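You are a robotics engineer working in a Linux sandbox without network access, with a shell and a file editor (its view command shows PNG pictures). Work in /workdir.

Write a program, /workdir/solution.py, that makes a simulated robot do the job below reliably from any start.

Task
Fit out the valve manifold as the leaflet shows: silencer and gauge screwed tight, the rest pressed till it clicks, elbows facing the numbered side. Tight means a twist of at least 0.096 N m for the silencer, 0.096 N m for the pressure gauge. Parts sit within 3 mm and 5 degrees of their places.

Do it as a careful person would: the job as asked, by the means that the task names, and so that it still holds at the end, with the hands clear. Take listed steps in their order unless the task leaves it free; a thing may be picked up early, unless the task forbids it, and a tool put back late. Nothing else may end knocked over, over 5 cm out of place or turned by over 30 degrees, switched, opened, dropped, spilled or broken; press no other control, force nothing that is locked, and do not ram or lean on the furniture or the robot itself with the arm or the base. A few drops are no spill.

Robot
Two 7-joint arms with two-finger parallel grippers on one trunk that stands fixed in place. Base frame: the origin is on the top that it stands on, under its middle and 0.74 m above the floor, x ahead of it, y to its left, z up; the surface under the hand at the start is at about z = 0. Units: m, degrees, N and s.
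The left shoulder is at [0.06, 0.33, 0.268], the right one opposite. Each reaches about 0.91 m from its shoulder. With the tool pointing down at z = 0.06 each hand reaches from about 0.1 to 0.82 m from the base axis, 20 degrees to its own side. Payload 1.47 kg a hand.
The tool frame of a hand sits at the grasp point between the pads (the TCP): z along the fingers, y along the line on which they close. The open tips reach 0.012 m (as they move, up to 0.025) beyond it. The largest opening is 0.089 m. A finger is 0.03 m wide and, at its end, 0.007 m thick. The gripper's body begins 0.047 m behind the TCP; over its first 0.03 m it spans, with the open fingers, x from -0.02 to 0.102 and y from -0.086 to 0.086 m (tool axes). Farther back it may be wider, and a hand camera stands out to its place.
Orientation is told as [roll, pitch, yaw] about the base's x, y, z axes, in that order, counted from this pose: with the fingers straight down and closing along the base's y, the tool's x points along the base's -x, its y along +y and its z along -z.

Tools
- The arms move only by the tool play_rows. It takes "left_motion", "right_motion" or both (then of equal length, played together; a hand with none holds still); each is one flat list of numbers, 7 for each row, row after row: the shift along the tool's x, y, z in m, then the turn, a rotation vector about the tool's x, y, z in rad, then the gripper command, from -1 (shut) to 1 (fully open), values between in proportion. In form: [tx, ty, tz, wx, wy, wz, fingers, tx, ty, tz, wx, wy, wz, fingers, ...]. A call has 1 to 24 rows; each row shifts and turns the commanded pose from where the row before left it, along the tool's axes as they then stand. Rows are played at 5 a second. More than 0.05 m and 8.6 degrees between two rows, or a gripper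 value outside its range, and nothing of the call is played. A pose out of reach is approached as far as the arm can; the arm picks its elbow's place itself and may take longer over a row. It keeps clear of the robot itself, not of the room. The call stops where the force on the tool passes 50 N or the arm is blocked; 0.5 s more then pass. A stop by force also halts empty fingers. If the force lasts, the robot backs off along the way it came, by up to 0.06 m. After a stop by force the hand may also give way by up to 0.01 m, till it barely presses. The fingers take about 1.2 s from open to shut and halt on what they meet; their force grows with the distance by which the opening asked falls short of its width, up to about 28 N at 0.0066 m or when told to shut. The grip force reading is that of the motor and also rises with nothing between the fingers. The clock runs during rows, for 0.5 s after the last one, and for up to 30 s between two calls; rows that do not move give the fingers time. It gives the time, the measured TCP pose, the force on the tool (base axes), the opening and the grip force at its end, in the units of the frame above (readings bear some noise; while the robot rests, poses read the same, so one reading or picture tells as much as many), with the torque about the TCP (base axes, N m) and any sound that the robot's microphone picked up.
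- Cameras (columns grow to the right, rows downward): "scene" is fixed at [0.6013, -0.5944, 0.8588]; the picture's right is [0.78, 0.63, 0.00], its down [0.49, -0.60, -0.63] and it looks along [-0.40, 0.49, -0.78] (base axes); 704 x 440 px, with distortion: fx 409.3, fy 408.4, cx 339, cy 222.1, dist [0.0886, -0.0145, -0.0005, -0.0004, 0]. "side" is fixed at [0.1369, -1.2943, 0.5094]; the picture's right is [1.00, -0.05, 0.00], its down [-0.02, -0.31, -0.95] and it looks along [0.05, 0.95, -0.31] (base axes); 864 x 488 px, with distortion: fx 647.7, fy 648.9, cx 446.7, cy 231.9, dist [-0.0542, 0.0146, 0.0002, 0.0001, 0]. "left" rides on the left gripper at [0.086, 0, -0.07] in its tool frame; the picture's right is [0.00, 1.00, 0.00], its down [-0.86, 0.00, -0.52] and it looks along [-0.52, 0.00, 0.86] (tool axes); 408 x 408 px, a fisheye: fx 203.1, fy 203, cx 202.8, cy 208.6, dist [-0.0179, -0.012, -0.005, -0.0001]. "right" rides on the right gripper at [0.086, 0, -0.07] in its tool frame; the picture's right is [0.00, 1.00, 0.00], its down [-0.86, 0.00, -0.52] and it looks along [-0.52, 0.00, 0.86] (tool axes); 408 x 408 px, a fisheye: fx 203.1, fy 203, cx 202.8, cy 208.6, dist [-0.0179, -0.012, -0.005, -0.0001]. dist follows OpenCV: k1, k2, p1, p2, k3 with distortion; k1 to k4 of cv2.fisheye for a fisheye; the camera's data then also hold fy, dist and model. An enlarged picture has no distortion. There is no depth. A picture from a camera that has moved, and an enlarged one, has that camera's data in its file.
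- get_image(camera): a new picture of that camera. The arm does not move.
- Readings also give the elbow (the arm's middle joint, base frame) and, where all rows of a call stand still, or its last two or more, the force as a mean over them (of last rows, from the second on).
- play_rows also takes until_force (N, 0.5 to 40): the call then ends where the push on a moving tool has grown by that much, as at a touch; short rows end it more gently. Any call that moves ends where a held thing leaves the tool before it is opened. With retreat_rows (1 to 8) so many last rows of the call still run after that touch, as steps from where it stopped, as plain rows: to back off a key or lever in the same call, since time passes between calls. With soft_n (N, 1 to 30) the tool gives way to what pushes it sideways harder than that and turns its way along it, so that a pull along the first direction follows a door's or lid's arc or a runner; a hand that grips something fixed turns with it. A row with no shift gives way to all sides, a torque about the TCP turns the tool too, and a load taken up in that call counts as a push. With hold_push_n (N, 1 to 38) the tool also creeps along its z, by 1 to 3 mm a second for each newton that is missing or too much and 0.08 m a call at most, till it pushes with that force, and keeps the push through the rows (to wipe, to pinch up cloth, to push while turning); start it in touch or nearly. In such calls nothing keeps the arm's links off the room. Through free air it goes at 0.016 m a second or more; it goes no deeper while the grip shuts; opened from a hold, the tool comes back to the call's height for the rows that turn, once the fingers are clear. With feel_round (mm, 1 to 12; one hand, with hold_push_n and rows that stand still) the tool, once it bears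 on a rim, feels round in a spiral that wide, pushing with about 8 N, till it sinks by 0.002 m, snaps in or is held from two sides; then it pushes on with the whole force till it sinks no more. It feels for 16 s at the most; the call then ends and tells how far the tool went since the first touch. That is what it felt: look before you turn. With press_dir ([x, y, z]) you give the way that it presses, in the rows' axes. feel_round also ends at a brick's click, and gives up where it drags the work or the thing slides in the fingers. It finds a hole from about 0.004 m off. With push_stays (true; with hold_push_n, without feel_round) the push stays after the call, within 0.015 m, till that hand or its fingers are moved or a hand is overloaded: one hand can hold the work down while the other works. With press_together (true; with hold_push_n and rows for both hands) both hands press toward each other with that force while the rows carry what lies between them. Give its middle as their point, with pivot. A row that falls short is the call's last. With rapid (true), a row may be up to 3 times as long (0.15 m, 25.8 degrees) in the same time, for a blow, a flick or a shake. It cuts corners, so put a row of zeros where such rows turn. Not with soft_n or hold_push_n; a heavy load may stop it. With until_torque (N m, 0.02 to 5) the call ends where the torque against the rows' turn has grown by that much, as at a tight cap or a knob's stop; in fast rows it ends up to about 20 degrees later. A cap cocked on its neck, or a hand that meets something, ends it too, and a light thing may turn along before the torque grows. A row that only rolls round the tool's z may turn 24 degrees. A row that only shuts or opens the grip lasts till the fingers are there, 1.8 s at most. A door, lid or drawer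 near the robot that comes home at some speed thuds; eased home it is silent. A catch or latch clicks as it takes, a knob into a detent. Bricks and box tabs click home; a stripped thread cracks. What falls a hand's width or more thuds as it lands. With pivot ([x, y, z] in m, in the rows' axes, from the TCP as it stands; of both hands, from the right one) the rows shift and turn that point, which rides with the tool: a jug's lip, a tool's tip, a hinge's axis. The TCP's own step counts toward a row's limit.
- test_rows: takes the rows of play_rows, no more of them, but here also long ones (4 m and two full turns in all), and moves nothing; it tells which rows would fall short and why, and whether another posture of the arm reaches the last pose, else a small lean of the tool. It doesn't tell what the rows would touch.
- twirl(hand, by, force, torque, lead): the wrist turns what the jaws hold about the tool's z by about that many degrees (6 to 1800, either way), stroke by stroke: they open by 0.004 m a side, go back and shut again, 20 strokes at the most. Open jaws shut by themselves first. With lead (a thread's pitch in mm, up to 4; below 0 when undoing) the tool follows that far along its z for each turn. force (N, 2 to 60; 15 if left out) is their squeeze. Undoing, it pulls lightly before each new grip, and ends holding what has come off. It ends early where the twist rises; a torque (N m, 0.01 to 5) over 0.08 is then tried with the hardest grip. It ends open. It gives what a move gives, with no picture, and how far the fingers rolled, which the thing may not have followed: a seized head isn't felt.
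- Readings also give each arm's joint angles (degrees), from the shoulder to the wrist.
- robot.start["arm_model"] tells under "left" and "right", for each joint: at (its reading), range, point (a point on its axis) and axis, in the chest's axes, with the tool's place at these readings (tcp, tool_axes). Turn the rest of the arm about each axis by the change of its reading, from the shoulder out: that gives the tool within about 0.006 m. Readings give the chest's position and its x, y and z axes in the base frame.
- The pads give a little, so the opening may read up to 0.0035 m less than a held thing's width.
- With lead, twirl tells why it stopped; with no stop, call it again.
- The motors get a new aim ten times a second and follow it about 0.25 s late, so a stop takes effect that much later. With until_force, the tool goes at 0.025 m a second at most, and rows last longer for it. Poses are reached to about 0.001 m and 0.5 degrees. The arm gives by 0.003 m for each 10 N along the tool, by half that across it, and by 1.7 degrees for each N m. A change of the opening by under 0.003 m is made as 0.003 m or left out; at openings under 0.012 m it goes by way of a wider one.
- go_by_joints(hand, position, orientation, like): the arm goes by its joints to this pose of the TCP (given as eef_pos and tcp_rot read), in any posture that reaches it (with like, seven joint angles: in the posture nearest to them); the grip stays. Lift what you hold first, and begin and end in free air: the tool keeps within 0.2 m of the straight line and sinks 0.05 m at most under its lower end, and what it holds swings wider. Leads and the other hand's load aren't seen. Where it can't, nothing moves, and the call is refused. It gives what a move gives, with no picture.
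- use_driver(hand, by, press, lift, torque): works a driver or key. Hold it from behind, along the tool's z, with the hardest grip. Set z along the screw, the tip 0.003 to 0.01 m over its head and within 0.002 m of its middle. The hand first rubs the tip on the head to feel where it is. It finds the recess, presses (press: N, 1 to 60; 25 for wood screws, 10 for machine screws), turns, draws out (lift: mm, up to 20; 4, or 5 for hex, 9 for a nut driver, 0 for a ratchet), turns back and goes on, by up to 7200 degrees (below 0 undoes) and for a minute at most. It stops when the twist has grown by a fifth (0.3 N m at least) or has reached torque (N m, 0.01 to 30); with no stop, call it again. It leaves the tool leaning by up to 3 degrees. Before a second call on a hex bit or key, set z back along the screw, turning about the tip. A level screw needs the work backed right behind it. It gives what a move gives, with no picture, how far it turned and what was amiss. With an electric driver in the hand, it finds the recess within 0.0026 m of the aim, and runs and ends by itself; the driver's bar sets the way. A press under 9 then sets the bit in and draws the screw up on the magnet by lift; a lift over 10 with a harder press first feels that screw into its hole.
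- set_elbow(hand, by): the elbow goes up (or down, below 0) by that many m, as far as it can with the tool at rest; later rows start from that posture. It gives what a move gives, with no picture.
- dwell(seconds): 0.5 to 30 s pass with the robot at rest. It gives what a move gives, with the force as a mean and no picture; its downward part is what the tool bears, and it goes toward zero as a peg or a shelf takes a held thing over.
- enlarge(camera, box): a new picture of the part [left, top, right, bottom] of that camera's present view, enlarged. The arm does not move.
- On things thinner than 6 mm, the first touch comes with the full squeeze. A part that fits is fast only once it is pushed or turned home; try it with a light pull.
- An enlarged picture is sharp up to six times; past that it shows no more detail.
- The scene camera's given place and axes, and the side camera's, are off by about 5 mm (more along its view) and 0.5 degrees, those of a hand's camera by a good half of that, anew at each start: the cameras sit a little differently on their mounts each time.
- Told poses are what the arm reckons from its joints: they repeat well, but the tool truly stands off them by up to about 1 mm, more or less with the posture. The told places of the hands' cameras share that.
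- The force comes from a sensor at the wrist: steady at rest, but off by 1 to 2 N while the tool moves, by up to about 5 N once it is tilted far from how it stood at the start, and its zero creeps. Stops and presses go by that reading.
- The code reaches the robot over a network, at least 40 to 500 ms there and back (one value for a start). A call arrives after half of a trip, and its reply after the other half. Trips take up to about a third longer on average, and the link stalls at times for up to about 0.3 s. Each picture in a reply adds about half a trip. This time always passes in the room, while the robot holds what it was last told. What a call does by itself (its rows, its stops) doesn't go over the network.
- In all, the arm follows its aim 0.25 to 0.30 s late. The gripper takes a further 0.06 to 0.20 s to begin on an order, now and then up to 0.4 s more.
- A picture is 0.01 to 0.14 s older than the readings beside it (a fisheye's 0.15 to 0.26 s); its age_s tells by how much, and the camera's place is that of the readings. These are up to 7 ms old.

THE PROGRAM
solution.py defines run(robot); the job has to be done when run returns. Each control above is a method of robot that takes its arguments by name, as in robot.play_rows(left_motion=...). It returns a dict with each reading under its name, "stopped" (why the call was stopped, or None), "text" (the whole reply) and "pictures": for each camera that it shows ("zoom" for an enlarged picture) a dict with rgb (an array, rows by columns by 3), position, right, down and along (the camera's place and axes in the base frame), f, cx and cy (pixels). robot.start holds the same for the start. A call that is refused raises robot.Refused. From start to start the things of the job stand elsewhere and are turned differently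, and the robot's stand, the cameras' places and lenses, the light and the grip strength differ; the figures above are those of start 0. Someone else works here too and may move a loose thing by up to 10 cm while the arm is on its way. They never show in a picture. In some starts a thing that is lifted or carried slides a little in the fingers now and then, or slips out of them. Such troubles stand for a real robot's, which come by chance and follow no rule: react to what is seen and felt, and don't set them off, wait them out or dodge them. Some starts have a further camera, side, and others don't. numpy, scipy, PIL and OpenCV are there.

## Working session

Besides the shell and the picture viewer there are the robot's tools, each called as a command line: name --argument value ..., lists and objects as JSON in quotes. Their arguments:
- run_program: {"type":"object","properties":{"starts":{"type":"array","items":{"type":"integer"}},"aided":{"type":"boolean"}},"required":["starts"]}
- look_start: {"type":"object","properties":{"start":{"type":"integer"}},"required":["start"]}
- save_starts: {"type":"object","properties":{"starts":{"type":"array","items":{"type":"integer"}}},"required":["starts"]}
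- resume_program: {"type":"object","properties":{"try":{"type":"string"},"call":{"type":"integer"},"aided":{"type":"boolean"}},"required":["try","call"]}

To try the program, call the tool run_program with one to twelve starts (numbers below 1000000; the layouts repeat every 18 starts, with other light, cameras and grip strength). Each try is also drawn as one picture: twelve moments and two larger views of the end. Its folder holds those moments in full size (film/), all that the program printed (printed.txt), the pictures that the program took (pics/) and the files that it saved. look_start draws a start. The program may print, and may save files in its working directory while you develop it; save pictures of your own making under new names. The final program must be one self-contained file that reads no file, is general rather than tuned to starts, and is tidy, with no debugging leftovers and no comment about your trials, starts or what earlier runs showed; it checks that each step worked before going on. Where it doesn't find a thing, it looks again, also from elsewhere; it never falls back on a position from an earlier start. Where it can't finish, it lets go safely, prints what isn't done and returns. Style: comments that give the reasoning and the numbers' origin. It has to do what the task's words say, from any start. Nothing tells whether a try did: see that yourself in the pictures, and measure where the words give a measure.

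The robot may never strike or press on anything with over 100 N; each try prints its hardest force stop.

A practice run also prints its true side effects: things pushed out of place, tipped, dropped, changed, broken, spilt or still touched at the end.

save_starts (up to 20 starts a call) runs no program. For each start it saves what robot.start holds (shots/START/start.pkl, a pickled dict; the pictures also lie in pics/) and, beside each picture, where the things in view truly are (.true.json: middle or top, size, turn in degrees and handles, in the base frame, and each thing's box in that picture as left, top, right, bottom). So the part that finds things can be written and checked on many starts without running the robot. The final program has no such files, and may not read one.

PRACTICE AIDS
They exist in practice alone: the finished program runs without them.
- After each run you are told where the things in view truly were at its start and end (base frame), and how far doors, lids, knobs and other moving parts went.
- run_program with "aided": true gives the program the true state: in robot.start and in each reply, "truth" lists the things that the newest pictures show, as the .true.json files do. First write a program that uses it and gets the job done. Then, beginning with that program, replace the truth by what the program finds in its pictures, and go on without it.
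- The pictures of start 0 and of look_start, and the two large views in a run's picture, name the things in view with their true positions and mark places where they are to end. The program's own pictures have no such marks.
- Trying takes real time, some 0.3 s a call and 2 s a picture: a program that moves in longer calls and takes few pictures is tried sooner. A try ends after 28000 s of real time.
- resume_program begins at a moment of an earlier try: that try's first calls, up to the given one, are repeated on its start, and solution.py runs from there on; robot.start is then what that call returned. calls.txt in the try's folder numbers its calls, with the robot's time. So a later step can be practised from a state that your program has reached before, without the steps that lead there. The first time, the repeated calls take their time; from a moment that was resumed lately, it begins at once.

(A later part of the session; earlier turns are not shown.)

```bash
cd /workdir; cat dev/p0_head.py dev/p1_shape.py dev/p2_view.py dev/p3_eye.py
```

```text
"""Fit out the valve manifold as its leaflet shows."""
import functools
import math

import cv2
import numpy as np
from scipy.spatial import ConvexHull
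from scipy.spatial.transform import Rotation

MM = 0.001
X, Y, Z = np.eye(3)
HANDS = ("left", "right")
SIDE = {"left": 1, "right": -1}
OTHER = {"left": "right", "right": "left"}


# ---------------------------------------------------------------- poses

def unit(v):
    return np.asarray(v, float) / np.linalg.norm(v)


def pose(R=None, p=(0, 0, 0)):
    T = np.eye(4)
    T[:3, :3] = np.eye(3) if R is None else R
    T[:3, 3] = p
    return T


def shift(x=0.0, y=0.0, z=0.0):
    return pose(p=(x, y, z))


def turn(axis, degrees):
    return pose(cv2.Rodrigues(unit(axis) * math.radians(degrees))[0])


def twist(v):
    """Pose from a shift (m) and a rotation vector (rad)."""
    return pose(cv2.Rodrigues(np.array(v[3:6], float))[0], v[:3])


def inv(T):
    return pose(T[:3, :3].T, -T[:3, :3].T @ T[:3, 3])


def apply(T, points):
    return np.asarray(points) @ T[:3, :3].T + T[:3, 3]


def rotvec(T):
    return Rotation.from_matrix(T[:3, :3]).as_rotvec()


def angle(T):
    return math.degrees(np.linalg.norm(rotvec(T)))


def frame(z, x, p=(0, 0, 0)):
    """Pose with that z axis and with its x axis as near to x as can be."""
    z = unit(z)
    x = unit(x - z * np.dot(x, z))
    return pose(np.stack([x, np.cross(z, x), z], 1), p)


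def moved(T, by):
    """T shifted along the base's axes."""
    return pose(T[:3, :3], T[:3, 3] + by)


DOWN = np.diag([-1.0, 1.0, -1.0])  # the tool's axes at roll = pitch = yaw = 0


def tool_pose(position, rpy):
    return pose(Rotation.from_euler("xyz", rpy, degrees=True).as_matrix() @ DOWN, position)


# ---------------------------------------------------------------- shapes

class Solid:
    """A convex piece of one colour. A mark is a flat patch printed on another piece."""

    def __init__(self, colour, points, mark=False):
        self.colour, self.mark = colour, mark
        self.points = np.array(points, float) * MM
        self.middle = self.points.mean(0)
        self.planes = np.unique(ConvexHull(self.points).equations.round(7), axis=0)

    def crossing(self, origin, rays):
        """Where each ray origin + t * ray enters and leaves the piece (a miss: enter > leave)."""
        height = self.planes[:, :3] @ origin + self.planes[:, 3]
        slope = rays @ self.planes[:, :3].T
        t = -height / np.where(np.abs(slope) < 1e-12, 1e-12, slope)
        return np.where(slope <= -1e-12, t, -np.inf).max(1), np.where(slope > -1e-12, t, np.inf).min(1)

    def distance(self, points):
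        """Distance to the farthest face: never more than the true one, negative inside."""
        return (points @ self.planes[:, :3].T + self.planes[:, 3]).max(1)


def box(colour, xs, ys, zs, mark=False):
    return Solid(colour, [(x, y, z) for x in xs for y in ys for z in zs], mark)


def lathe(colour, profile, at=(0, 0, 0), axis=Z, sides=20, mark=False):
    """A round piece from (height, diameter) pairs along an axis."""
    a = np.arange(sides) * 2 * np.pi / sides
    points = [(d / 2 * math.cos(t), d / 2 * math.sin(t), h) for h, d in profile for t in a]
    return Solid(colour, apply(frame(axis, Y if abs(axis[1]) < 0.5 else X, at), points), mark)


# ---------------------------------------------------------------- pictures

MAT, DARK, LIGHT, RED, GREEN, BLUE, BRASS, STEEL = range(8)


def ramp(v, low, high):
    return np.clip((v - low) / (high - low), 0, 1)


def hue(rgb):
    logs = np.log(rgb + 6)
    return logs[..., [0, 2]] - logs[..., 1:2]


def mat_among(colours, guess):
    """The mat's colour among these, from a guess at it; the guess itself where little of it shows."""
    for _ in range(3):
        near = (np.linalg.norm(hue(colours) - hue(guess), axis=1) < 0.1) \
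            & (np.abs(np.log((colours[:, 1] + 6) / guess[1])) < 0.5)
        if near.mean() > 0.08:
            guess = np.median(colours[near], 0)
    return guess


class View:
    """A hand camera's picture, with the tool's pose at that moment."""

    def __init__(self, picture, tool, eye):
        self.data, self.tool, self.eye = picture, tool, eye
        self.rgb = picture["rgb"].astype(np.float32)
        self.smooth = cv2.GaussianBlur(self.rgb, (0, 0), 0.7)
        self.mat = mat_among(self.smooth[::4, ::4].reshape(-1, 3), eye.mat)  # serves as the white balance

    @property
    def camera(self):
        return self.tool @ self.eye.mount

    def pixels(self, points, T=None):
        """Pixels of points; T takes them into the camera's frame (default: from the base's)."""
        return pixels(self.data, apply(inv(self.camera) if T is None else T, points))

    def inside(self, uv, margin=3):
        h, w = self.rgb.shape[:2]
        ok = (uv[..., 0] > margin) & (uv[..., 0] < w - 1 - margin) \
            & (uv[..., 1] > margin) & (uv[..., 1] < h - 1 - margin)
        if self.data.get("model") == "fisheye":  # the picture is a disc as wide as the frame
            ok &= np.hypot(uv[..., 0] - self.data["cx"], uv[..., 1] - self.data["cy"]) < w / 2 - margin
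        return ok

    def sample(self, uv, image=None):
        uv = uv.astype(np.float32)
        return cv2.remap(self.smooth if image is None else image, uv[..., 0], uv[..., 1],
                         cv2.INTER_LINEAR, borderMode=cv2.BORDER_REPLICATE)

    def classes(self, rgb):
        """Each pixel's membership of MAT ... STEEL.

        With u = log(red / green) and v = log(blue / green), taken against the mat, grey lies at
        (0.24, 0.12), red at (1.4, 0), blue at (-0.15, 0.7), green at (-0.85, -0.45) and brass at
        (0.5, -0.35), in light and shade alike. The ramps stand about half way between these.
        Steel is any grey, and may mirror the mat.
        """
        logs = np.log(rgb / self.mat + 0.08)
        u, v = logs[..., 0] - logs[..., 1], logs[..., 2] - logs[..., 1]
        red = ramp(u + 0.5 * v, 0.55, 0.85)
        blue = ramp(v - 0.5 * u, 0.2, 0.4)
        green = ramp(-u, 0.2, 0.45) * ramp(-v, 0.0, 0.15)
        brass = ramp(0.5 * u - v, 0.12, 0.3) * ramp(u, 0.1, 0.25) * (1 - red)
        plain = np.clip(1 - red - blue - green - brass, 0, 1)
        level = logs.mean(-1)
        grey = np.maximum(ramp(u + 0.5 * v, 0.07, 0.18), np.maximum(ramp(-level, 1.0, 1.3), ramp(level, 0.55, 0.75)))
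        light = ramp(level, -0.35, 0.05)
        return np.stack([plain * (1 - grey), plain * grey * (1 - light), plain * grey * light,
                         red, green, blue, brass, plain * (0.55 + 0.45 * grey)], -1).astype(np.float32)


def pixels(lens, points):
    """Pixels of points given in the camera's frame: OpenCV's fisheye model, or a pinhole."""
    x, y, z = np.moveaxis(points, -1, 0)
    if lens.get("model") == "fisheye":
        r = np.hypot(x, y) + 1e-12
        t = np.arctan2(r, z)
        bent = np.minimum(t, 1.3)  # the polynomial holds only within the lens's field
        scale = t * np.polyval(list(lens["dist"][::-1]) + [1], bent * bent) / r
    else:
        scale = 1 / np.maximum(z, 1e-4)
    return np.stack([lens["f"] * x * scale + lens["cx"],
                     lens.get("fy", lens["f"]) * y * scale + lens["cy"]], -1)


def rims(view, solids, T, screens=(), spacing=4):
    """Points on the visible outlines of the solids (T: their frame into the camera's).

    Returns the points, the outward normals in the picture and the colours inside.
    Screens are (solids, pose in the camera's frame) of other things that may hide them.
    """
    origin = inv(T)[:3, 3]
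    out = []
    for solid in solids:
        seen = apply(T, solid.points)
        if seen[:, 2].min() < 0.02:
            continue
        corners = solid.points[cv2.convexHull((seen[:, :2] / seen[:, 2:]).astype(np.float32) * 1000,
                                              returnPoints=False).ravel()]
        corners = np.vstack([corners, corners[:1]])
        along = np.r_[0, np.cumsum(np.linalg.norm(np.diff(view.pixels(corners, T), axis=0), axis=1))]
        s = np.arange(spacing / 2, along[-1], max(spacing, along[-1] / 250))
        points, ahead, behind = (np.stack([np.interp((s + d) % along[-1], along, c) for c in corners.T], 1)
                                 for d in (0, 2.5, -2.5))
        uv = view.pixels(points, T)
        chord = view.pixels(ahead, T) - view.pixels(behind, T)
        length = np.linalg.norm(chord, axis=1)
        keep = (length > 4.6) & view.inside(uv, 6)  # a short chord means a corner
        normals = np.stack([chord[:, 1], -chord[:, 0]], 1) / np.maximum(length, 1e-9)[:, None]
        # A point is of no use where another piece hides it or goes on in the same colour.
        beyond = points + 0.04 * (points - solid.middle)
        for other in solids:
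            if other is not solid and not other.mark:
                enter, leave = other.crossing(origin, beyond - origin)
                same = other.colour == solid.colour and not solid.mark
                keep &= ~((enter < leave) & (same | (enter < 0.99)))
        for others, S in screens:
            there = inv(S)
            rays = apply(there @ T, beyond) - there[:3, 3]
            for other in others:
                enter, leave = other.crossing(there[:3, 3], rays)
                keep &= ~((enter < leave) & (leave > 0) & ((enter < 0.99) | (other.colour == solid.colour)))
        out.append((points[keep], normals[keep], np.full(keep.sum(), solid.colour)))
    if not out:
        return np.zeros((0, 3)), np.zeros((0, 2)), np.zeros(0, int)
    return [np.concatenate(part) for part in zip(*out)]


def edges(view, uv, normals, colours, reach):
    """Along each normal, the offset (px) of the best edge within reach, and its strength."""
    span = int(math.ceil(reach)) + 4
    steps = np.arange(-span, span + 1)
    profile = view.sample(uv[:, None] + steps[None, :, None] * normals[:, None])
    inner, outer = profile[:, :-4], profile[:, 4:]
    # A change of hue counts for more than one of brightness, which a shadow also makes.
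    ratio = np.log(outer + 12) - np.log(inner + 12)
    bright = ratio.mean(2, keepdims=True)
    contrast = np.sqrt(bright[..., 0] ** 2 + 9 * ((ratio - bright) ** 2).sum(2))
    likeness = np.take_along_axis(view.classes(profile), colours[:, None, None], 2)[..., 0]
    contrast *= 0.15 + np.maximum(likeness[:, :-4] - likeness[:, 4:], 0)
    offsets = steps[2:-2]
    best = (contrast * np.exp(-0.5 * (offsets / (0.8 * reach)) ** 2))[:, 2:-2].argmax(1) + 2
    # The edge lies at the centroid of the steepest change between the colours on its two sides.
    rows = np.arange(len(uv))
    way = outer[rows, best] - inner[rows, best]
    slope = np.einsum("ijk,ik->ij", profile[:, 2:] - profile[:, :-2], way)
    around = best[:, None] + 1 + np.arange(-3, 4)
    slope = np.take_along_axis(slope, around, 1)
    weight = np.maximum(slope - 0.4 * slope.max(1, keepdims=True), 0) + 1e-9
    return (weight * steps[1:-1][around]).sum(1) / weight.sum(1), contrast[rows, best]


def fit(sights, sigma, reaches):
    """Least-squares fit of outlines to the pictures' edges.

    sights: (view, solids, place, screens), where place(x) is the solids' pose in that camera's
    frame for the unknowns x. These start at 0 and have the prior spread sigma.
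    Returns x and the share of the outlines that ends on an edge.
    """
    sigma = np.array(sigma, float)
    x, share = np.zeros(len(sigma)), 0.0
    for reach in reaches:
        gaps, slopes, trust = [], [], []
        for view, solids, place, screens in sights:
            points, normals, colours = rims(view, solids, place(x), screens)
            if len(points) < 5:
                continue
            uv = view.pixels(points, place(x))
            offset, strength = edges(view, uv, normals, colours, reach)
            slopes.append(np.stack([((view.pixels(points, place(x + d)) - uv) * normals).sum(1) * 1000
                                    for d in np.diag(sigma / 1000)], 1))
            gaps.append(offset)
            trust.append(np.clip(strength / 0.15 - 0.3, 0, 1))
        if not gaps:
            return x, 0.0
        gaps, J, trust = np.concatenate(gaps), np.concatenate(slopes), np.concatenate(trust)
        step = np.zeros(len(x))
        for scale in (reach / 2, reach / 3, reach / 4, reach / 4):
            # Cauchy weights; neighbouring points err alike, so each counts as good to 2 px.
            w = trust / (1 + ((gaps - J @ step) / scale) ** 2) / 4
            step = np.linalg.solve(J.T @ (w[:, None] * J) + np.eye(len(x)), J.T @ (w * gaps) - x / sigma)
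        x = x + step * sigma
        share = float(np.mean(trust * (np.abs(gaps - J @ step) < 1.5)))
    return x, share


class Eye:
    """What is known of one hand's camera: its place on the tool and how it shows the mat."""

    def __init__(self, picture, tool):
        axes = np.stack([picture[k] for k in ("right", "down", "along")], 1)
        self.mount = inv(tool) @ pose(Rotation.from_matrix(axes).as_matrix(), picture["position"])
        self.lens = {k: v for k, v in picture.items() if k != "rgb"}
        self.size = picture["rgb"].shape[0]
        self.learn_mat([picture["rgb"]])

    def learn_mat(self, pictures):
        """The mat is the greenest large area that the pictures show."""
        colours = np.vstack([cv2.blur(rgb.astype(np.float32), (5, 5))[:len(rgb) * 3 // 5:2, ::2].reshape(-1, 3)
                             for rgb in pictures])
        colours = colours[colours.sum(1) > 60]
        order = np.argsort(hue(colours).sum(1))
        self.mat = mat_among(colours, np.median(colours[order[len(order) // 20:len(order) // 5]], 0))

    def calibrate(self, view, width):
        """The camera sits some 3 mm and 0.3 degrees off its given place: the fingers show where."""
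        outline, tries = hand_outline(width), []
        for guess in ((0, 0, 0), (0, 3, 0), (0, -3, 0), (2, 0, 3), (-2, 0, -3), (-2, 0, 3), (2, 0, -3)):
            first = moved(self.mount, np.array(guess) * MM)
            x, share = fit([(view, outline, lambda x: inv(twist(x) @ first), [])],
                           [0.004] * 3 + [0.005] * 3, (14, 10, 6, 3, 2, 2))
            tries.append((share, twist(x) @ first))
        share, self.mount = max(tries, key=lambda t: t[0])
        return share
```

```bash
cd /workdir; cat dev/p4_parts.py dev/p5_arm.py
```

```text
# ---------------------------------------------------------------- the gripper

WIDEST = 0.0888


def tips(width):
    """How far the fingertips reach beyond the TCP: they ride on links 55 mm long."""
    return math.sqrt(0.055 ** 2 - (width / 2 - 0.0089) ** 2) - 0.030


def hand_outline(width):
    """What a camera sees of a gripper: the pads, the fingers and the edge of its body."""
    def slab(side, half, inner, outer, end, radius):
        arc = [(half - radius + radius * math.cos(a), end - radius + radius * math.sin(a))
               for a in np.radians([0, 30, 60, 90])] + [(half, -37)]
        return Solid(DARK, [(s * x, side * (width / 2 / MM + y), tips(width) / MM + z)
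                            for x, z in arc for s in (-1, 1) for y in (inner, outer)])

    return [slab(side, *size) for side in (-1, 1)
            for size in ((14.6, -0.2, 1.8, -0.95, 2.7), (16, 1.3, 6.2, 0, 3.9), (16, 1.3, 7.4, -9.2, 0.5))] \
        + [box(LIGHT, (5, 24.7), (-24, 24), (-76, -46.5))]


def hand_boxes(width):
    """Boxes (mm, tool frame) that hold the fingers, and those that hold the rest of the hand."""
    w, t = width / 2 / MM, tips(width) / MM
    fingers = [((-16, 16), sorted((side * w, side * (w + thick))), (t - top, t - bottom))
               for side in (-1, 1) for thick, bottom, top in ((6.5, 0, 9), (13, 9, 25), (21, 25, 45))]
    links = 53 + 0.8 * w
    return fingers, [((-20, 20), (-links, links), (-77, t - 45)),
                     ((-28, 28), (-52, 52), (-77, -46)),
                     ((-38, 38), (-52, 52), (-150, -77)),
                     ((20, 102), (-22, 22), (-90, -54)),    # the camera on its stalk
                     ((-56, -30), (-25, 25), (-120, -78)),  # the connector
                     ((-48, 48), (-48, 48), (-280, -150))]  # the wrist


def hand_solids(width):
    return [box(DARK, *sides) for sides in sum(hand_boxes(width), [])]


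@functools.lru_cache(maxsize=None)
def hand_cloud(millimetres, margin):
    """Points all over the hand at that opening, with the fingers widened by the margin (mm)."""
    def skin(sides, grow, spacing):
        axes = [np.linspace(a - g, b + g, int((b - a + 2 * g) / spacing) + 2) for (a, b), g in zip(sides, grow)]
        grid = np.stack(np.meshgrid(*axes), -1).reshape(-1, 3)
        return grid[((grid == grid.min(0)) | (grid == grid.max(0))).sum(1) >= 1]

    fingers, rest = hand_boxes(millimetres * MM)
    return np.vstack([skin(sides, (margin, margin, 0), 5) for sides in fingers]
                     + [skin(sides, [margin + 3] * 3, 20) for sides in rest]) * MM


# ---------------------------------------------------------------- the parts

class Kind:
    """A sort of part. Its frame: z up and x toward the back as it is fitted, origin underneath.

    rests: the directions in that frame that can point down, the usual ones first.
    give: where along z the hand holds it that picks it off its side, and its width across x there.
    take: x and z of the fingertips of the hand that fits it, and its width across y there.
    """

    def __init__(self, name, solids, rests, give, take, round_=False, thread=False):
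        self.name, self.solids, self.rests = name, solids, [unit(rest) for rest in rests]
        self.give, self.take = give and np.array(give) * MM, np.array(take) * MM
        self.round, self.thread = round_, thread
        self.points = np.vstack([solid.points for solid in solids])
        self.middle = (self.points.min(0) + self.points.max(0)) / 2
        self.height = self.points[:, 2].max()
        # Its main colour, and a third of the least area (mm2) that this covers in any view.
        bulk = max(solids, key=lambda solid: ConvexHull(solid.points).volume)
        self.colour, self.least = bulk.colour, np.prod(np.sort(np.ptp(bulk.points, axis=0) / MM)[:2]) / 3

    def resting(self, down, yaw, at):
        """Its pose with that direction down and its middle over a point of the ground."""
        T = turn(Z, yaw) @ inv(frame(-down, X if abs(down[0]) < 0.9 else Z))
        return moved(T, at - apply(T, self.middle) * (1, 1, 0) + Z * (self.points @ down).max())


def valve(name, colour):
    return Kind(name, [box(colour, (-36, 36), (-10, 10), (0, 28)), box(DARK, (9.2, 35.8), (-9.7, 9.7), (28, 46))],
                [Y, -Y, -Z, (-18, 0, 45), X, -X], give=(13, 72), take=(-8, 9, 20))


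def block(xs, ys, top):
    return [box(STEEL, xs, ys, (-32, top)), box(LIGHT, xs, ys, (top, top + 0.01), mark=True)]


# All sizes are in mm, measured on close-ups from the hands' cameras.
BLUE_VALVE, RED_VALVE, GREEN_VALVE = valve("blue valve", BLUE), valve("red valve", RED), valve("green valve", GREEN)
PLATE = Kind("blanking plate",
             [box(DARK, (-36, 36), (-10, 10), (0, 18)), box(LIGHT, (24, 31.3), (-7.2, 7.2), (18, 18.1), mark=True)],
             [-Z, Y, -Y, Z], give=(6, 72), take=(0, 4, 20))
ELBOW = Kind("elbow",
             [lathe(STEEL, [(0, 6.6), (0.7, 7.6), (16, 7.6)]), lathe(DARK, [(16, 13.5), (40, 13.5), (42, 9.6)]),
              lathe(DARK, [(0, 12.6), (18, 12.6)], (0, 0, 33.6), -X),
              lathe(BLUE, [(18, 14.1), (22, 14.1)], (0, 0, 33.6), -X)],
             [Y, -Y], give=(-2, 8), take=(-4, 19.5, 13.5))
STOPPER = Kind("stopper",
               [lathe(RED, [(0, 6.8), (0.6, 7.8), (16, 7.8)]),
                lathe(RED, [(16, 11.8), (17.5, 14.8), (32.5, 14.8), (34, 11.8)])],
               [Y, Z], give=(-2, 8), take=(0, 19.5, 14.8), round_=True)
SILENCER = Kind("silencer",
                [lathe(BRASS, [(0, 11), (1, 12.4), (8, 12.4)]), lathe(BRASS, [(8, 19.4), (16.3, 19.4)], sides=6),
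                 lathe(BRASS, [(16.3, 16), (30, 16), (43.8, 11.9)])],
                [Y, -Z, Z], give=(1, 18.5), take=(0, 20, 16), round_=True, thread=True)
GAUGE = Kind("gauge",
             [lathe(BRASS, [(0, 11), (1, 12.4), (8, 12.4)]), lathe(BRASS, [(8, 16), (19, 16)]),
              lathe(DARK, [(19, 39.6), (39.3, 39.6)], sides=32), lathe(LIGHT, [(39.3, 36), (39.4, 36)], mark=True)],
             [-Z, (0, 0.8, -0.6), Y, Z], give=None, take=(0, 22, 40), round_=True, thread=True)

# The manifold's frame lies in the middle of its top, with the numbered side toward -x.
MANIFOLD_TOP = 0.032
STATION = {number: 45 * (3 - number) for number in range(1, 6)}  # y, from the left to the right
MANIFOLD = block((-60, 60), (-175, 175), 0) \
    + [box(DARK, (-14.8, 54.8), (y - 9.4, y + 9.4), (0, 0.3), mark=True) for y in STATION.values()] \
    + [lathe(BRASS, [(0, 16), (7, 16)], (-45, y, 0)) for y in STATION.values()] \
    + [lathe(DARK, [(0, 13), (0.1, 13)], (0, y, 0), mark=True) for y in (-148, 148)]
PEGS = [lathe(STEEL, [(0, across), (6, across), (8.3, across - 3)], (x, y, 0), mark=True)
        for y in STATION.values() for x, across in ((-2, 10), (42, 6))]
FLANGES = [box(DARK, (-56, 56), sorted((175 * side, 194 * side)), (-32, -26)) for side in (-1, 1)] \
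    + [lathe(DARK, [(-26, 9), (-22, 9)], (x, 185 * side, 0)) for side in (-1, 1) for x in (-40, 40)]
HOLDER = block((-26.5, 85), (-433, -233), -10)  # the block bolted down beside it

# The leaflet's steps in their order, each with the part's place (mm) in the manifold's frame.
STEPS = [(kind, (20, STATION[number], 0), f"at station {number}") for kind, number in
         ((BLUE_VALVE, 1), (RED_VALVE, 2), (BLUE_VALVE, 3), (GREEN_VALVE, 5), (PLATE, 4))] \
    + [(kind, (-45, STATION[number], -9), f"in port {number}") for kind, number in
       ((ELBOW, 1), (ELBOW, 2), (ELBOW, 3), (ELBOW, 5), (STOPPER, 4))] \
    + [(SILENCER, (0, -148, -8), "in the right-hand hole"), (GAUGE, (0, 148, -8), "in the left-hand hole")]


# ---------------------------------------------------------------- arms

class Trouble(Exception):
    """A step did not go as it should."""


class Arm:
    """One arm's kinematics. Plans keep the third joint at 0, which is the elbow-up posture."""

    def __init__(self, start, hand):
        model = start["arm_model"][hand]
        chest = pose(np.array(start["chest axes"]).T, start["chest position"])
        self.at, self.range = np.array(model["at"]), np.array(model["range"])
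        self.points = apply(chest, model["point"])
        self.axes = np.array(model["axis"]) @ chest[:3, :3].T
        self.tool = chest @ pose(Rotation.from_matrix(np.array(model["tool_axes"]).T).as_matrix(), model["tcp"])
        self.shoulder = self.points[0]

    def forward(self, joints):
        """The tool's pose, and a point and the axis of each joint."""
        T, points, axes = np.eye(4), [], []
        for point, axis, change in zip(self.points, self.axes, np.radians(joints - self.at)):
            points.append(apply(T, point))
            axes.append(T[:3, :3] @ axis)
            R = cv2.Rodrigues(axis * change)[0]
            T = T @ pose(R, point - R @ point)
        return T @ self.tool, np.array(points), np.array(axes)

    def joints(self, T):
        """Joint angles for a tool pose by damped Newton steps, limits aside; None if too far."""
        wrist = apply(T, (0, 0, -0.25)) - self.shoulder
        q = np.array([self.axes[0, 2] * math.degrees(math.atan2(wrist[1], wrist[0])), 0, 0, 120, 0, 60, 0.0])
        now = self.forward(q)
        q[6] = math.degrees(now[2][6] @ rotvec(T @ inv(now[0])))
        free = [0, 1, 3, 4, 5, 6]
        for _ in range(30):
            now, points, axes = self.forward(q)
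            error = np.r_[T[:3, 3] - now[:3, 3], 0.3 * rotvec(T @ inv(now))]
            if np.linalg.norm(error) < 2e-4:
                return (q + 180) % 360 - 180 + 360 * (np.arange(7) == 3) * (q > 180)
            J = np.vstack([np.cross(axes, now[:3, 3] - points).T, 0.3 * axes.T])[:, free]
            step = np.degrees(J.T @ np.linalg.solve(J @ J.T + 1e-4 * np.eye(6), error))
            q[free] += step * min(1, 30 / np.abs(step).max())
        return None

    def reaches(self, T):
        """Whether the pose leaves each joint some room and the elbow still bent."""
        q = self.joints(T)
        return q is not None and q[3] > 35 and bool(np.all((q > self.range[:, 0] + 4) & (q < self.range[:, 1] - 4)))

    def spine(self, joints):
        """Points along the middle of the arm, from its foot to the fingertips and the camera."""
        T, points, _ = self.forward(joints)
        knots = np.vstack([self.shoulder * (1, 1, 0), points[[0, 3, 5, 6]],
                           apply(T, [(0, 0, -0.03), (0.05, 0, -0.07)])])
        return np.concatenate([np.linspace(a, b, 5) for a, b in zip(knots, knots[1:])])


def straight(start, end, step=0.048, swing=8.3):
    """Poses from just after start to end, close enough to be one row each."""
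    change = inv(start) @ end
    count = math.ceil(max(np.linalg.norm(change[:3, 3]) / step, angle(change) / swing, 1e-6))
    whole = np.r_[change[:3, 3], rotvec(change)]
    return [start @ twist(whole * k / count) for k in range(1, count + 1)]


class Body:
    """The robot's controls in terms of poses, with the latest readings."""

    def __init__(self, robot):
        self.robot, self.state = robot, dict(robot.start)
        self.arms = {hand: Arm(robot.start, hand) for hand in HANDS}
        self.eyes = {hand: Eye(robot.start["pictures"][hand], self.tool(hand)) for hand in HANDS}
        self.asked = {hand: self.width(hand) for hand in HANDS}

    def call(self, control, **arguments):
        try:
            self.state.update(getattr(self.robot, control)(**arguments))
        except self.robot.Refused as refusal:
            raise Trouble(f"{control} was refused: {refusal}")
        return self.state

    def tool(self, hand):
        return tool_pose(self.state[hand + "_eef_pos"], self.state[hand + "_tcp_rot"])

    def width(self, hand):
        return self.state[hand + "_grip_width"]

    def force(self, hand):
        return np.array(self.state[hand + "_contact_force"])

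    def joints(self, hand):
        return np.array(self.state[hand + "_joint angles"])

    def rows(self, hand, path):
        grip = float(np.clip(2 * self.asked[hand] / WIDEST - 1, -1, 1))
        steps = [inv(a) @ b for a, b in zip([self.tool(hand)] + path, path)]
        return [[*map(float, step[:3, 3]), *map(float, rotvec(step)), grip] for step in steps]

    def follow(self, paths, **options):
        """Play one path for each hand named. Returns why the motion was stopped, or None."""
        count = max(map(len, paths.values()))
        rows = {hand: self.rows(hand, path + path[-1:] * (count - len(path))) for hand, path in paths.items()}
        for first in range(0, count, 24):
            motions = {hand + "_motion": sum(own[first:first + 24], []) for hand, own in rows.items()}
            if self.call("play_rows", **motions, **options)["stopped"]:
                break
        return self.state["stopped"]

    def line(self, hand, T, step=0.048, **options):
        return self.follow({hand: straight(self.tool(hand), T, step)}, **options)

    def grip(self, hand, width):
        self.asked[hand] = width
        self.follow({hand: [self.tool(hand)]})

    def picture(self, hand, box=None):
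        """The hand camera's whole view, or the part in a box of its pixels, enlarged."""
        if box is None:
            picture = self.call("get_image", camera=hand)["pictures"][hand]
        else:
            picture = self.call("enlarge", camera=hand, box=[int(v) for v in box])["pictures"]["zoom"]
        return View(picture, self.tool(hand), self.eyes[hand])

    def close_up(self, hand, points):
        """An enlarged picture of the points, up to the six times that stay sharp."""
        eye = self.eyes[hand]
        uv = pixels(eye.lens, apply(inv(self.tool(hand) @ eye.mount), points))
        half = np.clip(np.ptp(uv, axis=0).max() / 2, eye.size / 12, eye.size / 3)
        middle = np.clip((uv.min(0) + uv.max(0)) / 2, half, eye.size - 1 - half)
        return self.picture(hand, np.r_[middle - half, middle + half])
```

```bash
cd /workdir; cat dev/p6_world.py dev/p7_find.py dev/e8.py dev/t_find.py
```

```text
# ---------------------------------------------------------------- the bench

class Thing:
    """A part with its pose, the way that it rests and how well the pictures bore it out."""

    def __init__(self, kind, T, down=-Z, score=1.0):
        self.kind, self.pose, self.down, self.score = kind, T, down, score

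    @property
    def middle(self):
        return apply(self.pose, self.kind.middle)


class Heights:
    """The height of whatever stands on the table, for each square millimetre."""

    CORNER, SHAPE = np.array([-200, -1000]), (1100, 2000)

    def __init__(self, z=None):
        self.z = np.zeros(self.SHAPE, np.float32) if z is None else z.copy()

    def cells(self, points):
        ij = np.rint(np.asarray(points)[..., :2] / MM).astype(int) - self.CORNER
        return tuple(np.moveaxis(np.clip(ij, 0, np.array(self.SHAPE) - 1), -1, 0))

    def at(self, points):
        return self.z[self.cells(points)]

    def add(self, solids, T):
        for solid in solids:
            i, j = self.cells(apply(T, solid.points))
            grid = np.mgrid[i.min():i.max() + 1, j.min():j.max() + 1].reshape(2, -1)
            ground = np.c_[(grid.T + self.CORNER) * MM, np.zeros(grid.shape[1])]
            sky = apply(inv(T), ground.mean(0) + 100 * Z)  # so far up that its rays are all but plumb
            enter, leave = solid.crossing(sky, apply(inv(T), ground) - sky)
            self.z[tuple(grid)] = np.maximum(self.z[tuple(grid)], np.where(enter < leave, 100 * (1 - enter), 0))
        return self

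    def fits(self, T, points):
        """Whether points of a frame at T all stay above what stands there."""
        points = apply(T, points)
        return bool(np.all(points[:, 2] >= self.at(points)))


class Bench:
    """What stands where."""

    def __init__(self, shoulders):
        self.manifold, self.loose, self.fitted = None, [], []
        # The robot itself: a foot, a bracket and a leaning pole in the middle, and the arms' columns.
        self.robot = [lathe(STEEL, [(0, 104), (60, 104)]), box(DARK, (-120, 80), (-28, 28), (90, 122)),
                      box(DARK, (-120, 15), (-20, 20), (0, 500))] \
            + [lathe(STEEL, profile, (x / MM, y / MM, 0)) for x, y, _ in shoulders
               for profile in ([(0, 128), (14, 128)], [(0, 100), (400, 100)])]
        self.fixed = Heights().add(self.robot, np.eye(4))
        self.top = None  # the cells of the table where a part can lie

    def place(self, millimetres):
        return self.manifold @ shift(*np.array(millimetres) * MM)

    def standing(self):
        """The manifold and all on it, as (solids, pose)."""
        return [(FLANGES + HOLDER + MANIFOLD + PEGS, self.manifold)] \
            + [(thing.kind.solids, thing.pose) for thing in self.fitted]

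    def heights(self, without=None):
        heights = Heights(self.fixed.z)
        for thing in self.fitted + self.loose:
            if thing is not without:
                heights.add(thing.kind.solids, thing.pose)
        return heights


class Chart:
    """A picture's colour classes redrawn on the table's plane, a pixel to the millimetre."""

    def __init__(self, view, width):
        self.view, self.lens = view, view.camera[:3, 3]
        # Beyond 55 degrees from the plumb line things hide one another and grow too coarse.
        around = np.mgrid[-1:1:150j, -1:1:150j].reshape(2, -1).T
        around = around[np.hypot(*around.T) < 1] * 1.43 * self.lens[2] + self.lens[:2]
        around = around[view.inside(view.pixels(np.c_[around, np.zeros(len(around))]))] / MM
        self.corner = np.floor(around.min(0)).astype(int)
        size = np.ceil(np.ptp(around, axis=0) / 4).astype(int)
        ground = self.ground(np.moveaxis(np.mgrid[:4 * size[0], :4 * size[1]], 0, -1))
        uv = view.pixels(ground)
        classes = view.classes(view.smooth)
        self.classes = np.concatenate([view.sample(uv, classes[..., k:k + 4].copy()) for k in (0, 4)], -1)
        origin = view.eye.mount[:3, 3]
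        rays = apply(inv(view.tool), ground[2::4, 2::4].reshape(-1, 3)) - origin
        hidden = np.zeros(len(rays), bool)
        for solid in hand_solids(width):
            enter, leave = solid.crossing(origin, rays)
            hidden |= (enter < leave) & (enter > 0.05 * MM / self.lens[2]) & (solid.distance(origin[None]) > 0.01)
        hidden = cv2.dilate(hidden.reshape(size).astype(np.uint8), np.ones((3, 3))).repeat(4, 0).repeat(4, 1)
        self.seen = view.inside(uv) & (hidden == 0) \
            & (np.linalg.norm(ground - self.lens, axis=-1) < 1.74 * self.lens[2])

    def ground(self, ij, z=0.0):
        """The points at height z that these pixels show."""
        points = np.concatenate([(ij + self.corner) * MM, np.zeros(np.shape(ij)[:-1] + (1,))], -1)
        return points + (self.lens - points) * z / self.lens[2]

    def pixels(self, points):
        rays = points - self.lens
        return (self.lens[:2] - rays[..., :2] * self.lens[2] / np.minimum(rays[..., 2:], -0.02)) / MM - self.corner

    def paint(self, image, solids, T, corner=(0, 0)):
        """Draw the solids' classes, the far ones first and the marks that face the camera last."""
        lens = apply(inv(T), self.lens)
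        for solid in sorted(solids, key=lambda s: (s.mark, 0 if s.mark else -np.linalg.norm(s.middle - lens))):
            if not solid.mark or lens[2] > solid.middle[2]:
                ji = (self.pixels(apply(T, solid.points)) - corner)[:, ::-1]
                cv2.fillConvexPoly(image, cv2.convexHull(np.rint(ji * 8).astype(np.int32)), solid.colour, shift=3)
        return image



def reframe(image, corner, new_corner, new_shape):
    """An image of the table, cut or padded to another window."""
    return cv2.warpAffine(image.astype(np.float32), np.c_[np.eye(2), (corner - new_corner)[::-1]], new_shape[::-1])


def grown(mask, by):
    """A mask widened by so many pixels."""
    return cv2.distanceTransform((~mask).astype(np.uint8), cv2.DIST_L2, 5) <= by


def opened(mask, across):
    """What is left of a mask where a disc that wide (px) fits into it."""
    return grown(~grown(~mask, across / 2), across / 2 + 1)


# ---------------------------------------------------------------- finding things

def refit(solids, T, about, views, sigma, reaches, screens=()):
    """The pose near T that fits the pictures best, and the share of the outlines found.

    sigma: how far it may be off along and round the base's axes (mm, degrees), turning about a point.
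    """
    def place(x):
        return shift(*about) @ twist(x) @ shift(*-about) @ T

    x, share = fit([(view, solids, lambda x, C=inv(view.camera): C @ place(x),
                     [(others, inv(view.camera) @ S) for others, S in screens]) for view in views],
                   np.r_[np.array(sigma[:3]) * MM, np.radians(sigma[3:])], reaches)
    return place(x), share


def find_manifold(charts):
    """The manifold's pose from its light top with five dark gaskets, or None."""
    found = []
    for chart in charts:
        contrast = cv2.resize(chart.seen * (chart.classes[..., LIGHT] - chart.classes[..., DARK]),
                              None, fx=0.5, fy=0.5, interpolation=cv2.INTER_AREA)
        contrast = cv2.copyMakeBorder(contrast, *[60] * 4, cv2.BORDER_CONSTANT)
        for yaw in range(-20, 21, 4):
            T = shift(*chart.lens[:2], MANIFOLD_TOP) @ turn(Z, yaw)
            middle = chart.pixels(T[:3, 3])
            drawn = chart.paint(np.zeros((280, 440), np.uint8), MANIFOLD[1:], T, middle - (140, 220))[::2, ::2]
            pattern = (drawn == LIGHT) - 4.0 * (drawn == DARK) - 0.5 * (drawn == MAT)
            match = cv2.matchTemplate(contrast, pattern.astype(np.float32), cv2.TM_CCORR)
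            at = 2 * (np.array(np.unravel_index(match.argmax(), match.shape)) + (70, 110) - 60)
            found.append((match.max(), pose(T[:3, :3], chart.ground(at, MANIFOLD_TOP))))
    T = max(found, key=lambda f: f[0])[1]
    T, share = refit(MANIFOLD[1:], T, T[:3, 3], [chart.view for chart in charts],
                     (10, 10, 0.5, 0.1, 0.1, 3), (8, 5, 3, 2))
    return T if share > 0.5 else None


def lay_out(bench, charts):
    """Enter the manifold, the extent of the mat and the large things on it: leaflet, bin and carton.

    Each of those is taken to rise from its near edge as the leaflet does, at 60 degrees and to 0.27 m.
    """
    bench.fixed.add(*bench.standing()[0])
    mat = np.max([reframe(chart.seen * chart.classes[..., MAT], chart.corner, Heights.CORNER, Heights.SHAPE)
                  for chart in charts], 0)
    mat = opened(mat > 0.5, 25)  # the leaflet's green print is narrower
    _, labels, stats, _ = cv2.connectedComponentsWithStats(mat.astype(np.uint8))
    table = np.zeros(Heights.SHAPE, np.uint8)
    outline = cv2.findNonZero((labels == 1 + stats[1:, 4].argmax()).astype(np.uint8))
    cv2.fillConvexPoly(table, cv2.convexHull(outline), 1)
    large = opened(~mat & ~grown(bench.fixed.z > 0, 25), 90)  # wider than a few parts side by side
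    large[:bench.fixed.cells(bench.place((100, 0, 0))[:3, 3])[0]] = False
    large = grown(large, 20) & ~mat & (table > 0)  # the disc had rounded the corners
    rise = np.minimum(0.015 + 1.73 * MM * np.cumsum(large, 0), 0.27)
    bench.fixed.z = np.maximum(bench.fixed.z, (np.cumsum(large, 0) > 0) * rise).astype(np.float32)
    bench.top = (table > 0) & ~grown(np.cumsum(large, 0) > 0, 4)


def best_match(chart, gain, window, kind, at):
    """The pose of that kind of part that accounts for most of a window of the chart."""
    colours = sorted({solid.colour for solid in kind.solids})
    gain = np.ascontiguousarray(gain[window][..., colours])
    best = (0, None)
    for rank, down in enumerate(kind.rests):
        for yaw in [0] if kind.round and abs(down[2]) == 1 else range(0, 360, 12):
            T = kind.resting(down, yaw, at)
            outline = chart.pixels(apply(T, kind.points))
            corner = np.floor(outline.min(0))
            drawn = chart.paint(np.zeros(np.ceil(outline.max(0) - corner).astype(int) + 1, np.uint8),
                                kind.solids, T, corner)
            if np.any(drawn.shape > np.array(gain.shape[:2])):
                continue
            match = cv2.matchTemplate(gain, (drawn[..., None] == colours).astype(np.float32), cv2.TM_CCORR)
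            total = match.max() * (1 - 0.02 * rank)  # where two fit alike, the usual rest wins
            if total > best[0]:
                found = np.unravel_index(match.argmax(), match.shape) + np.array([w.start for w in window])
                level = apply(T, kind.middle)[2]
                by = chart.ground(found, level) - chart.ground(corner, level)
                best = (total, Thing(kind, moved(T, by), down, match.max() / np.count_nonzero(drawn)))
    return best


def find_parts(chart, bench, kinds):
    """The loose parts of these kinds that a chart shows.

    Wherever it differs from the bare bench, the part is put that explains most of the
    difference, and so on until nothing is left. Then each outline is fitted to the picture.
    """
    expected = np.zeros(chart.seen.shape, np.uint8)
    for solids, T in bench.standing():
        chart.paint(expected, solids, T)
    usable = chart.seen & (reframe(bench.top, Heights.CORNER, chart.corner, chart.seen.shape) > 0) \
        & ~grown(chart.paint(np.zeros_like(expected), bench.robot, np.eye(4)) > 0, 5) \
        & ~opened((chart.classes[..., MAT] < 0.5) & ~grown(expected > 0, 4) & chart.seen, 80)  # an arm in view
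    explained = np.take_along_axis(chart.classes, expected[..., None], -1)
    # Blur eats into a part's edges, so a pixel that fails to match counts less than one that does.
    gain = (chart.classes - explained) * usable[..., None]
    gain[gain < 0] *= 0.6
    left = opened(usable & (explained[..., 0] < 0.5), 5)
    things = []
    while True:
        count, labels, stats, middles = cv2.connectedComponentsWithStats(left.astype(np.uint8))
        label = 1 + stats[1:, 4].argmax() if count > 1 else 0
        if not label or stats[label, 4] < 120:
            return things
        blob = labels == label
        j, i, wide, high = stats[label, :4]
        window = np.s_[max(i - 35, 0):i + high + 35, max(j - 35, 0):j + wide + 35]
        at = chart.ground(middles[label, ::-1], 0.01) * (1, 1, 0)
        for level in (0.022, MANIFOLD_TOP):  # a part that fell may lie on the holder or the manifold
            above = chart.ground(middles[label, ::-1], level + 0.007)
            if abs(bench.fixed.at(above) - level) < 0.009:
                at = above * (1, 1, 0) + level * Z
        area = chart.classes[blob].sum(0)
        total, thing = max([best_match(chart, gain, window, kind, at) for kind in kinds
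                            if area[kind.colour] > kind.least] + [(0, None)], key=lambda match: match[0])
        if total < 80:
            left &= ~blob
            continue
        taken = grown(chart.paint(np.zeros_like(expected), thing.kind.solids, thing.pose) > 0, 2)
        left &= ~(taken if (taken & blob).any() else blob)
        gain[taken] = np.minimum(gain[taken], 0)
        if thing.score > 0.35:
            scale = chart.view.data["f"] * MM / np.linalg.norm(thing.middle - chart.lens)  # pixels per mm
            thing.pose, share = refit(thing.kind.solids, thing.pose, thing.middle, [chart.view],
                                      (4, 4, 0.3, 1, 1, 10), np.maximum(scale * np.array([4, 2, 1, 0.5]), 2),
                                      bench.standing()[:1])
            thing.match,thing.share=thing.score,share
            thing.score *= share
            things.append(thing)


import pickle,time
def sweep(b,h,goal):
    arm=b.arms[h]; T0=b.tool(h); q0=arm.joints(T0); q1=arm.joints(goal)
    q0[6]+=360*round((b.joints(h)[6]-q0[6])/360)
    for n in range(1,200):
        path=[arm.forward(q0+(q1-q0)*k/n)[0] for k in range(1,n)]+[goal]
        for k,T in enumerate(path): T[2,3]=T0[2,3]+(goal[2,3]-T0[2,3])*(k+1)/n
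        st=[inv(a)@c for a,c in zip([T0]+path,path)]
        if max(angle(s) for s in st)<8.4 and max(np.linalg.norm(s[:3,3]) for s in st)<0.049: return path
def run(robot):
    b=Body(robot); D={'start':dict(robot.start),'views':[]}
    def shot(h,tag,box=None,pts=None):
        v=b.picture(h,box) if pts is None else b.close_up(h,pts)
        T=b.tool(h); D['views'].append(dict(h=h,tag=tag,pic=v.data,pose=(T[:3,3],T[:3,:3]),q=b.joints(h),w=b.width(h),truth=b.state.get('truth')))
    for k,y in enumerate((0.58,0.35,0.12)):
        b.follow({h:sweep(b,h,tool_pose((0.29,SIDE[h]*(y+0.086),0.30),(0,0,90*SIDE[h]))) for h in HANDS})
        for h in HANDS:
            if k==0:
                t=b.state['t']; q=b.joints(h); T=b.tool(h); b.call('set_elbow',hand=h,by=0.2); print(h,q,b.joints(h),b.arms[h].joints(T).round(),'%.1f'%(b.state['t']-t),((b.tool(h)-T)[:3,3]*1000).round(1),b.state['stopped'])
            shot(h,'s%d'%k)
    for h in HANDS: shot(h,'fingers',[101,130,305,334])
    print(b.joints('left'),b.joints('right'),b.state['t'])
    pickle.dump(D,open('survey.pkl','wb'))
exec(open('/workdir/dev/lib.py').read())
np.set_printoptions(suppress=True,linewidth=150)
KINDS=list(dict.fromkeys(k for k,_,_ in STEPS))
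def world(s):
    D,eyes,V=survey(s); st=D['start']
    for h,e in eyes.items(): e.calibrate(V[h,'fingers'],0.0888)
    t=time.time(); charts=[Chart(v,0.0888) for (h,tag),v in V.items() if tag[0]=='s']; t1=time.time()
    B=Bench([Arm(st,h).shoulder for h in HANDS]); B.manifold=find_manifold(charts); t2=time.time()
    lay_out(B,charts); t3=time.time()
    return D,charts,B,(t1-t,t2-t1,t3-t2)
def truth(s): 
    out={}
    for f in glob.glob(f'/workdir/shots/{s%18}/pics/*.true.json'):
        for t in json.load(open(f))['things']: out[t['name'],tuple(np.round(t['centre'],2))]=t
    return list(out.values())
if __name__=='__main__':
  ims=[]
  for s in map(int,sys.argv[1:]):
    D,charts,B,tt=world(s); t=time.time(); TR=truth(s)
    found=[(th,k) for k,c in enumerate(charts) for th in find_parts(c,B,KINDS)]
    print('==',s,(B.manifold[:3,3]*1000).round(1),np.round(tt,1),round(time.time()-t,1))
    groups={}
    for th,k in found:
        tr=min(TR,key=lambda t:np.linalg.norm(th.middle-t['centre'])); d=np.linalg.norm(th.middle-tr['centre'])
        ok=d<0.012 and th.kind.name.split()[-1] in tr['name']
        groups.setdefault((tr['name'],tuple(tr['centre'])) if ok else 'FALSE',[]).append('%s %.2f/%.2f %s'%(k,th.match,th.share,'%.0f r%d'%(d*1000,[i for i,r in enumerate(th.kind.rests) if r is th.down][0]) if ok else th.kind.name+str(th.middle[:2].round(2))))
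    print(len([g for g in groups if g!='FALSE']),'found')
    print('  ',' '.join('%s:%s'%(g[0].split()[-1][:3] if g[0][0]!='e' else 'elb',max(v,key=lambda a:eval(a.split()[1].replace('/','*')))[2:]) for g,v in sorted(groups.items(),key=str) if g!='FALSE')); print('   FALSE',groups.get('FALSE'))
    m=np.clip(B.fixed.z/0.27,0,1)**0.5
    ims.append((np.stack([m,B.top*0.6,0*m],-1)*255).astype(np.uint8)[::-1,::-1])
  sheet(ims,2,scale=0.45)
```

View /workdir/start0/pics/000_scene.png

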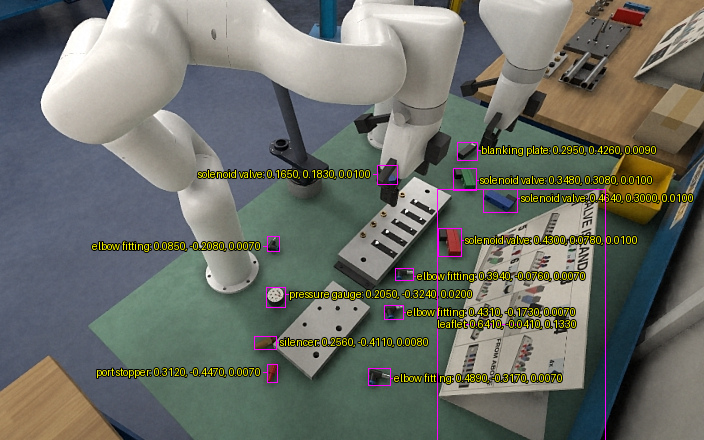

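```bash
cd /workdir; ls runs/004_start1 runs/004_start1/pics | head -80; cat shots/0/pics/*scene*.true.json | head -c 2500; echo; cat runs/012_start46/calls.txt | head -20
```

```text
runs/004_start1:
calls.txt
elb.pkl
elb.png
film
film.png
gau.pkl
gau.png
h0.pkl
h0.png
l2.pkl
l2.png
l3.pkl
l3.png
l4.pkl
l4.png
l8.pkl
l8.png
m0.pkl
m0.png
m1.pkl
m1.png
m2.pkl
m2.png
m3.pkl
m3.png
m4.pkl
m4.png
p0.pkl
p0.png
pics
printed.txt
sil.pkl
sil.png
solution.py
v0.pkl
v0.png
v1.pkl
v1.png
v2.pkl
v2.png
v3.pkl
v3.png
v4.pkl
v4.png
v5.pkl
v5.png

runs/004_start1/pics:
000_left.json
000_left.png
000_right.json
000_right.png
000_scene.json
000_scene.png
000_side.json
000_side.png
005_zoom.json
005_zoom.png
006_zoom.json
006_zoom.png
008_zoom.json
008_zoom.png
009_zoom.json
009_zoom.png
012_zoom.json
012_zoom.png
013_zoom.json
013_zoom.png
015_zoom.json
015_zoom.png
018_zoom.json
018_zoom.png
020_zoom.json
020_zoom.png
021_zoom.json
021_zoom.png
024_zoom.json
024_zoom.png
026_zoom.json
{"time_s": 0.0, "things": [{"name": "solenoid valve", "centre": [0.464, 0.3, 0.01], "size": [0.02, 0.072, 0.046], "yaw": -128.0, "tilt": 90, "foot_top_z": [0.0, 0.02], "box": [483, 189, 517, 212]}, {"name": "solenoid valve", "centre": [0.43, 0.078, 0.01], "size": [0.02, 0.072, 0.046], "yaw": 3.0, "tilt": 90, "foot_top_z": [0.0, 0.02], "box": [438, 228, 461, 256]}, {"name": "solenoid valve", "centre": [0.165, 0.183, 0.01], "size": [0.02, 0.072, 0.046], "yaw": 14.0, "tilt": 90, "foot_top_z": [0.0, 0.02], "box": [377, 165, 397, 184]}, {"name": "blanking plate", "centre": [0.295, 0.426, 0.009], "size": [0.02, 0.072, 0.018], "yaw": -8.0, "tilt": 0, "foot_top_z": [0.0, 0.018], "box": [457, 142, 477, 160]}, {"name": "solenoid valve", "centre": [0.348, 0.308, 0.01], "size": [0.02, 0.072, 0.046], "yaw": 8.0, "tilt":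 90, "foot_top_z": [0.0, 0.02], "box": [453, 168, 476, 190]}, {"name": "elbow fitting", "centre": [0.431, -0.173, 0.007], "size": [0.014, 0.029, 0.042], "yaw": 139.0, "tilt": 90, "foot_top_z": [0.0, 0.014], "box": [384, 305, 403, 319]}, {"name": "elbow fitting", "centre": [0.085, -0.208, 0.007], "size": [0.014, 0.029, 0.042], "yaw": -160.0, "tilt": 90, "foot_top_z": [0.0, 0.014], "box": [267, 236, 279, 251]}, {"name": "elbow fitting", "centre": [0.394, -0.076, 0.007], "size": [0.014, 0.029, 0.042], "yaw": 120.0, "tilt": 90, "foot_top_z": [0.0, 0.014], "box": [395, 268, 413, 280]}, {"name": "elbow fitting", "centre": [0.489, -0.317, 0.007], "size": [0.014, 0.029, 0.042], "yaw": 114.0, "tilt": 90, "foot_top_z": [0.0, 0.014], "box": [368, 368, 390, 385]}, {"name": "port stopper", "centre": [0.312, -0.447, 0.007], "size": [0.014, 0.014, 0.034], "yaw": -65.0, "tilt": 90, "foot_top_z": [0.0, 0.014], "box": [267, 364, 277, 382]}, {"name": "pressure gauge", "centre": [0.205, -0.324, 0.02], "size": [0.04, 0.04, 0.039], "yaw": 154.0, "tilt": 0, "foot_top_z": [0.0, 0.039], "box": [266, 287, 285, 307]}, {"name": "silencer", "centre": [0.256, -0.411, 0.008], "size": [0.02, 0.017, 0.044], "yaw": -27.0, "tilt": 92, "foot_top_z": [-0.001, 0.018], "box": [254, 336, 276, 349]}, {"name": "leaflet", "centre": [0.641, -0.041, 0.133], "size": [0.42, 0.193, 0.265], "yaw": -76.0, "tilt": 0, "foot_top_z": [0.0, 0.265], "box": [437, 189, 605, 448]}]}
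1 4.7 s play_rows
2 6.2 s set_elbow
3 6.3 s get_image
4 7.6 s set_elbow
5 7.7 s get_image
6 10.3 s play_rows
7 10.4 s get_image
8 10.5 s get_image
9 12.2 s play_rows
10 12.3 s get_image
11 12.4 s get_image
12 12.6 s enlarge
13 12.7 s enlarge
```

```bash
cd /workdir; cat dev/mont.py; python3 - <<'E'
import cv2,numpy as np
n=['v0','v2','p0','elb','gau','sil','m0','m2','h0','l2','l3','l8']
ims=[cv2.resize(cv2.imread(f'runs/004_start1/{k}.png'),(400,400),interpolation=cv2.INTER_AREA) for k in n]
cv2.imwrite('/tmp/a.png',np.vstack([np.hstack(ims[i:i+4]) for i in (0,4,8)]))
E
```

```text
import sys
from PIL import Image
# usage: mont.py out cols scale rot files...
out,cols,scale,rot=sys.argv[1],int(sys.argv[2]),float(sys.argv[3]),int(sys.argv[4])
ims=[Image.open(f).convert('RGB') for f in sys.argv[5:]]
ims=[i.rotate(rot,expand=True).resize((int(i.width*scale),int(i.height*scale)),Image.LANCZOS) for i in ims]
w=max(i.width for i in ims);h=max(i.height for i in ims)
W=Image.new('RGB',(w*cols,h*((len(ims)+cols-1)//cols)))
for k,i in enumerate(ims): W.paste(i,((k%cols)*w,(k//cols)*h))
W.save(out)
```

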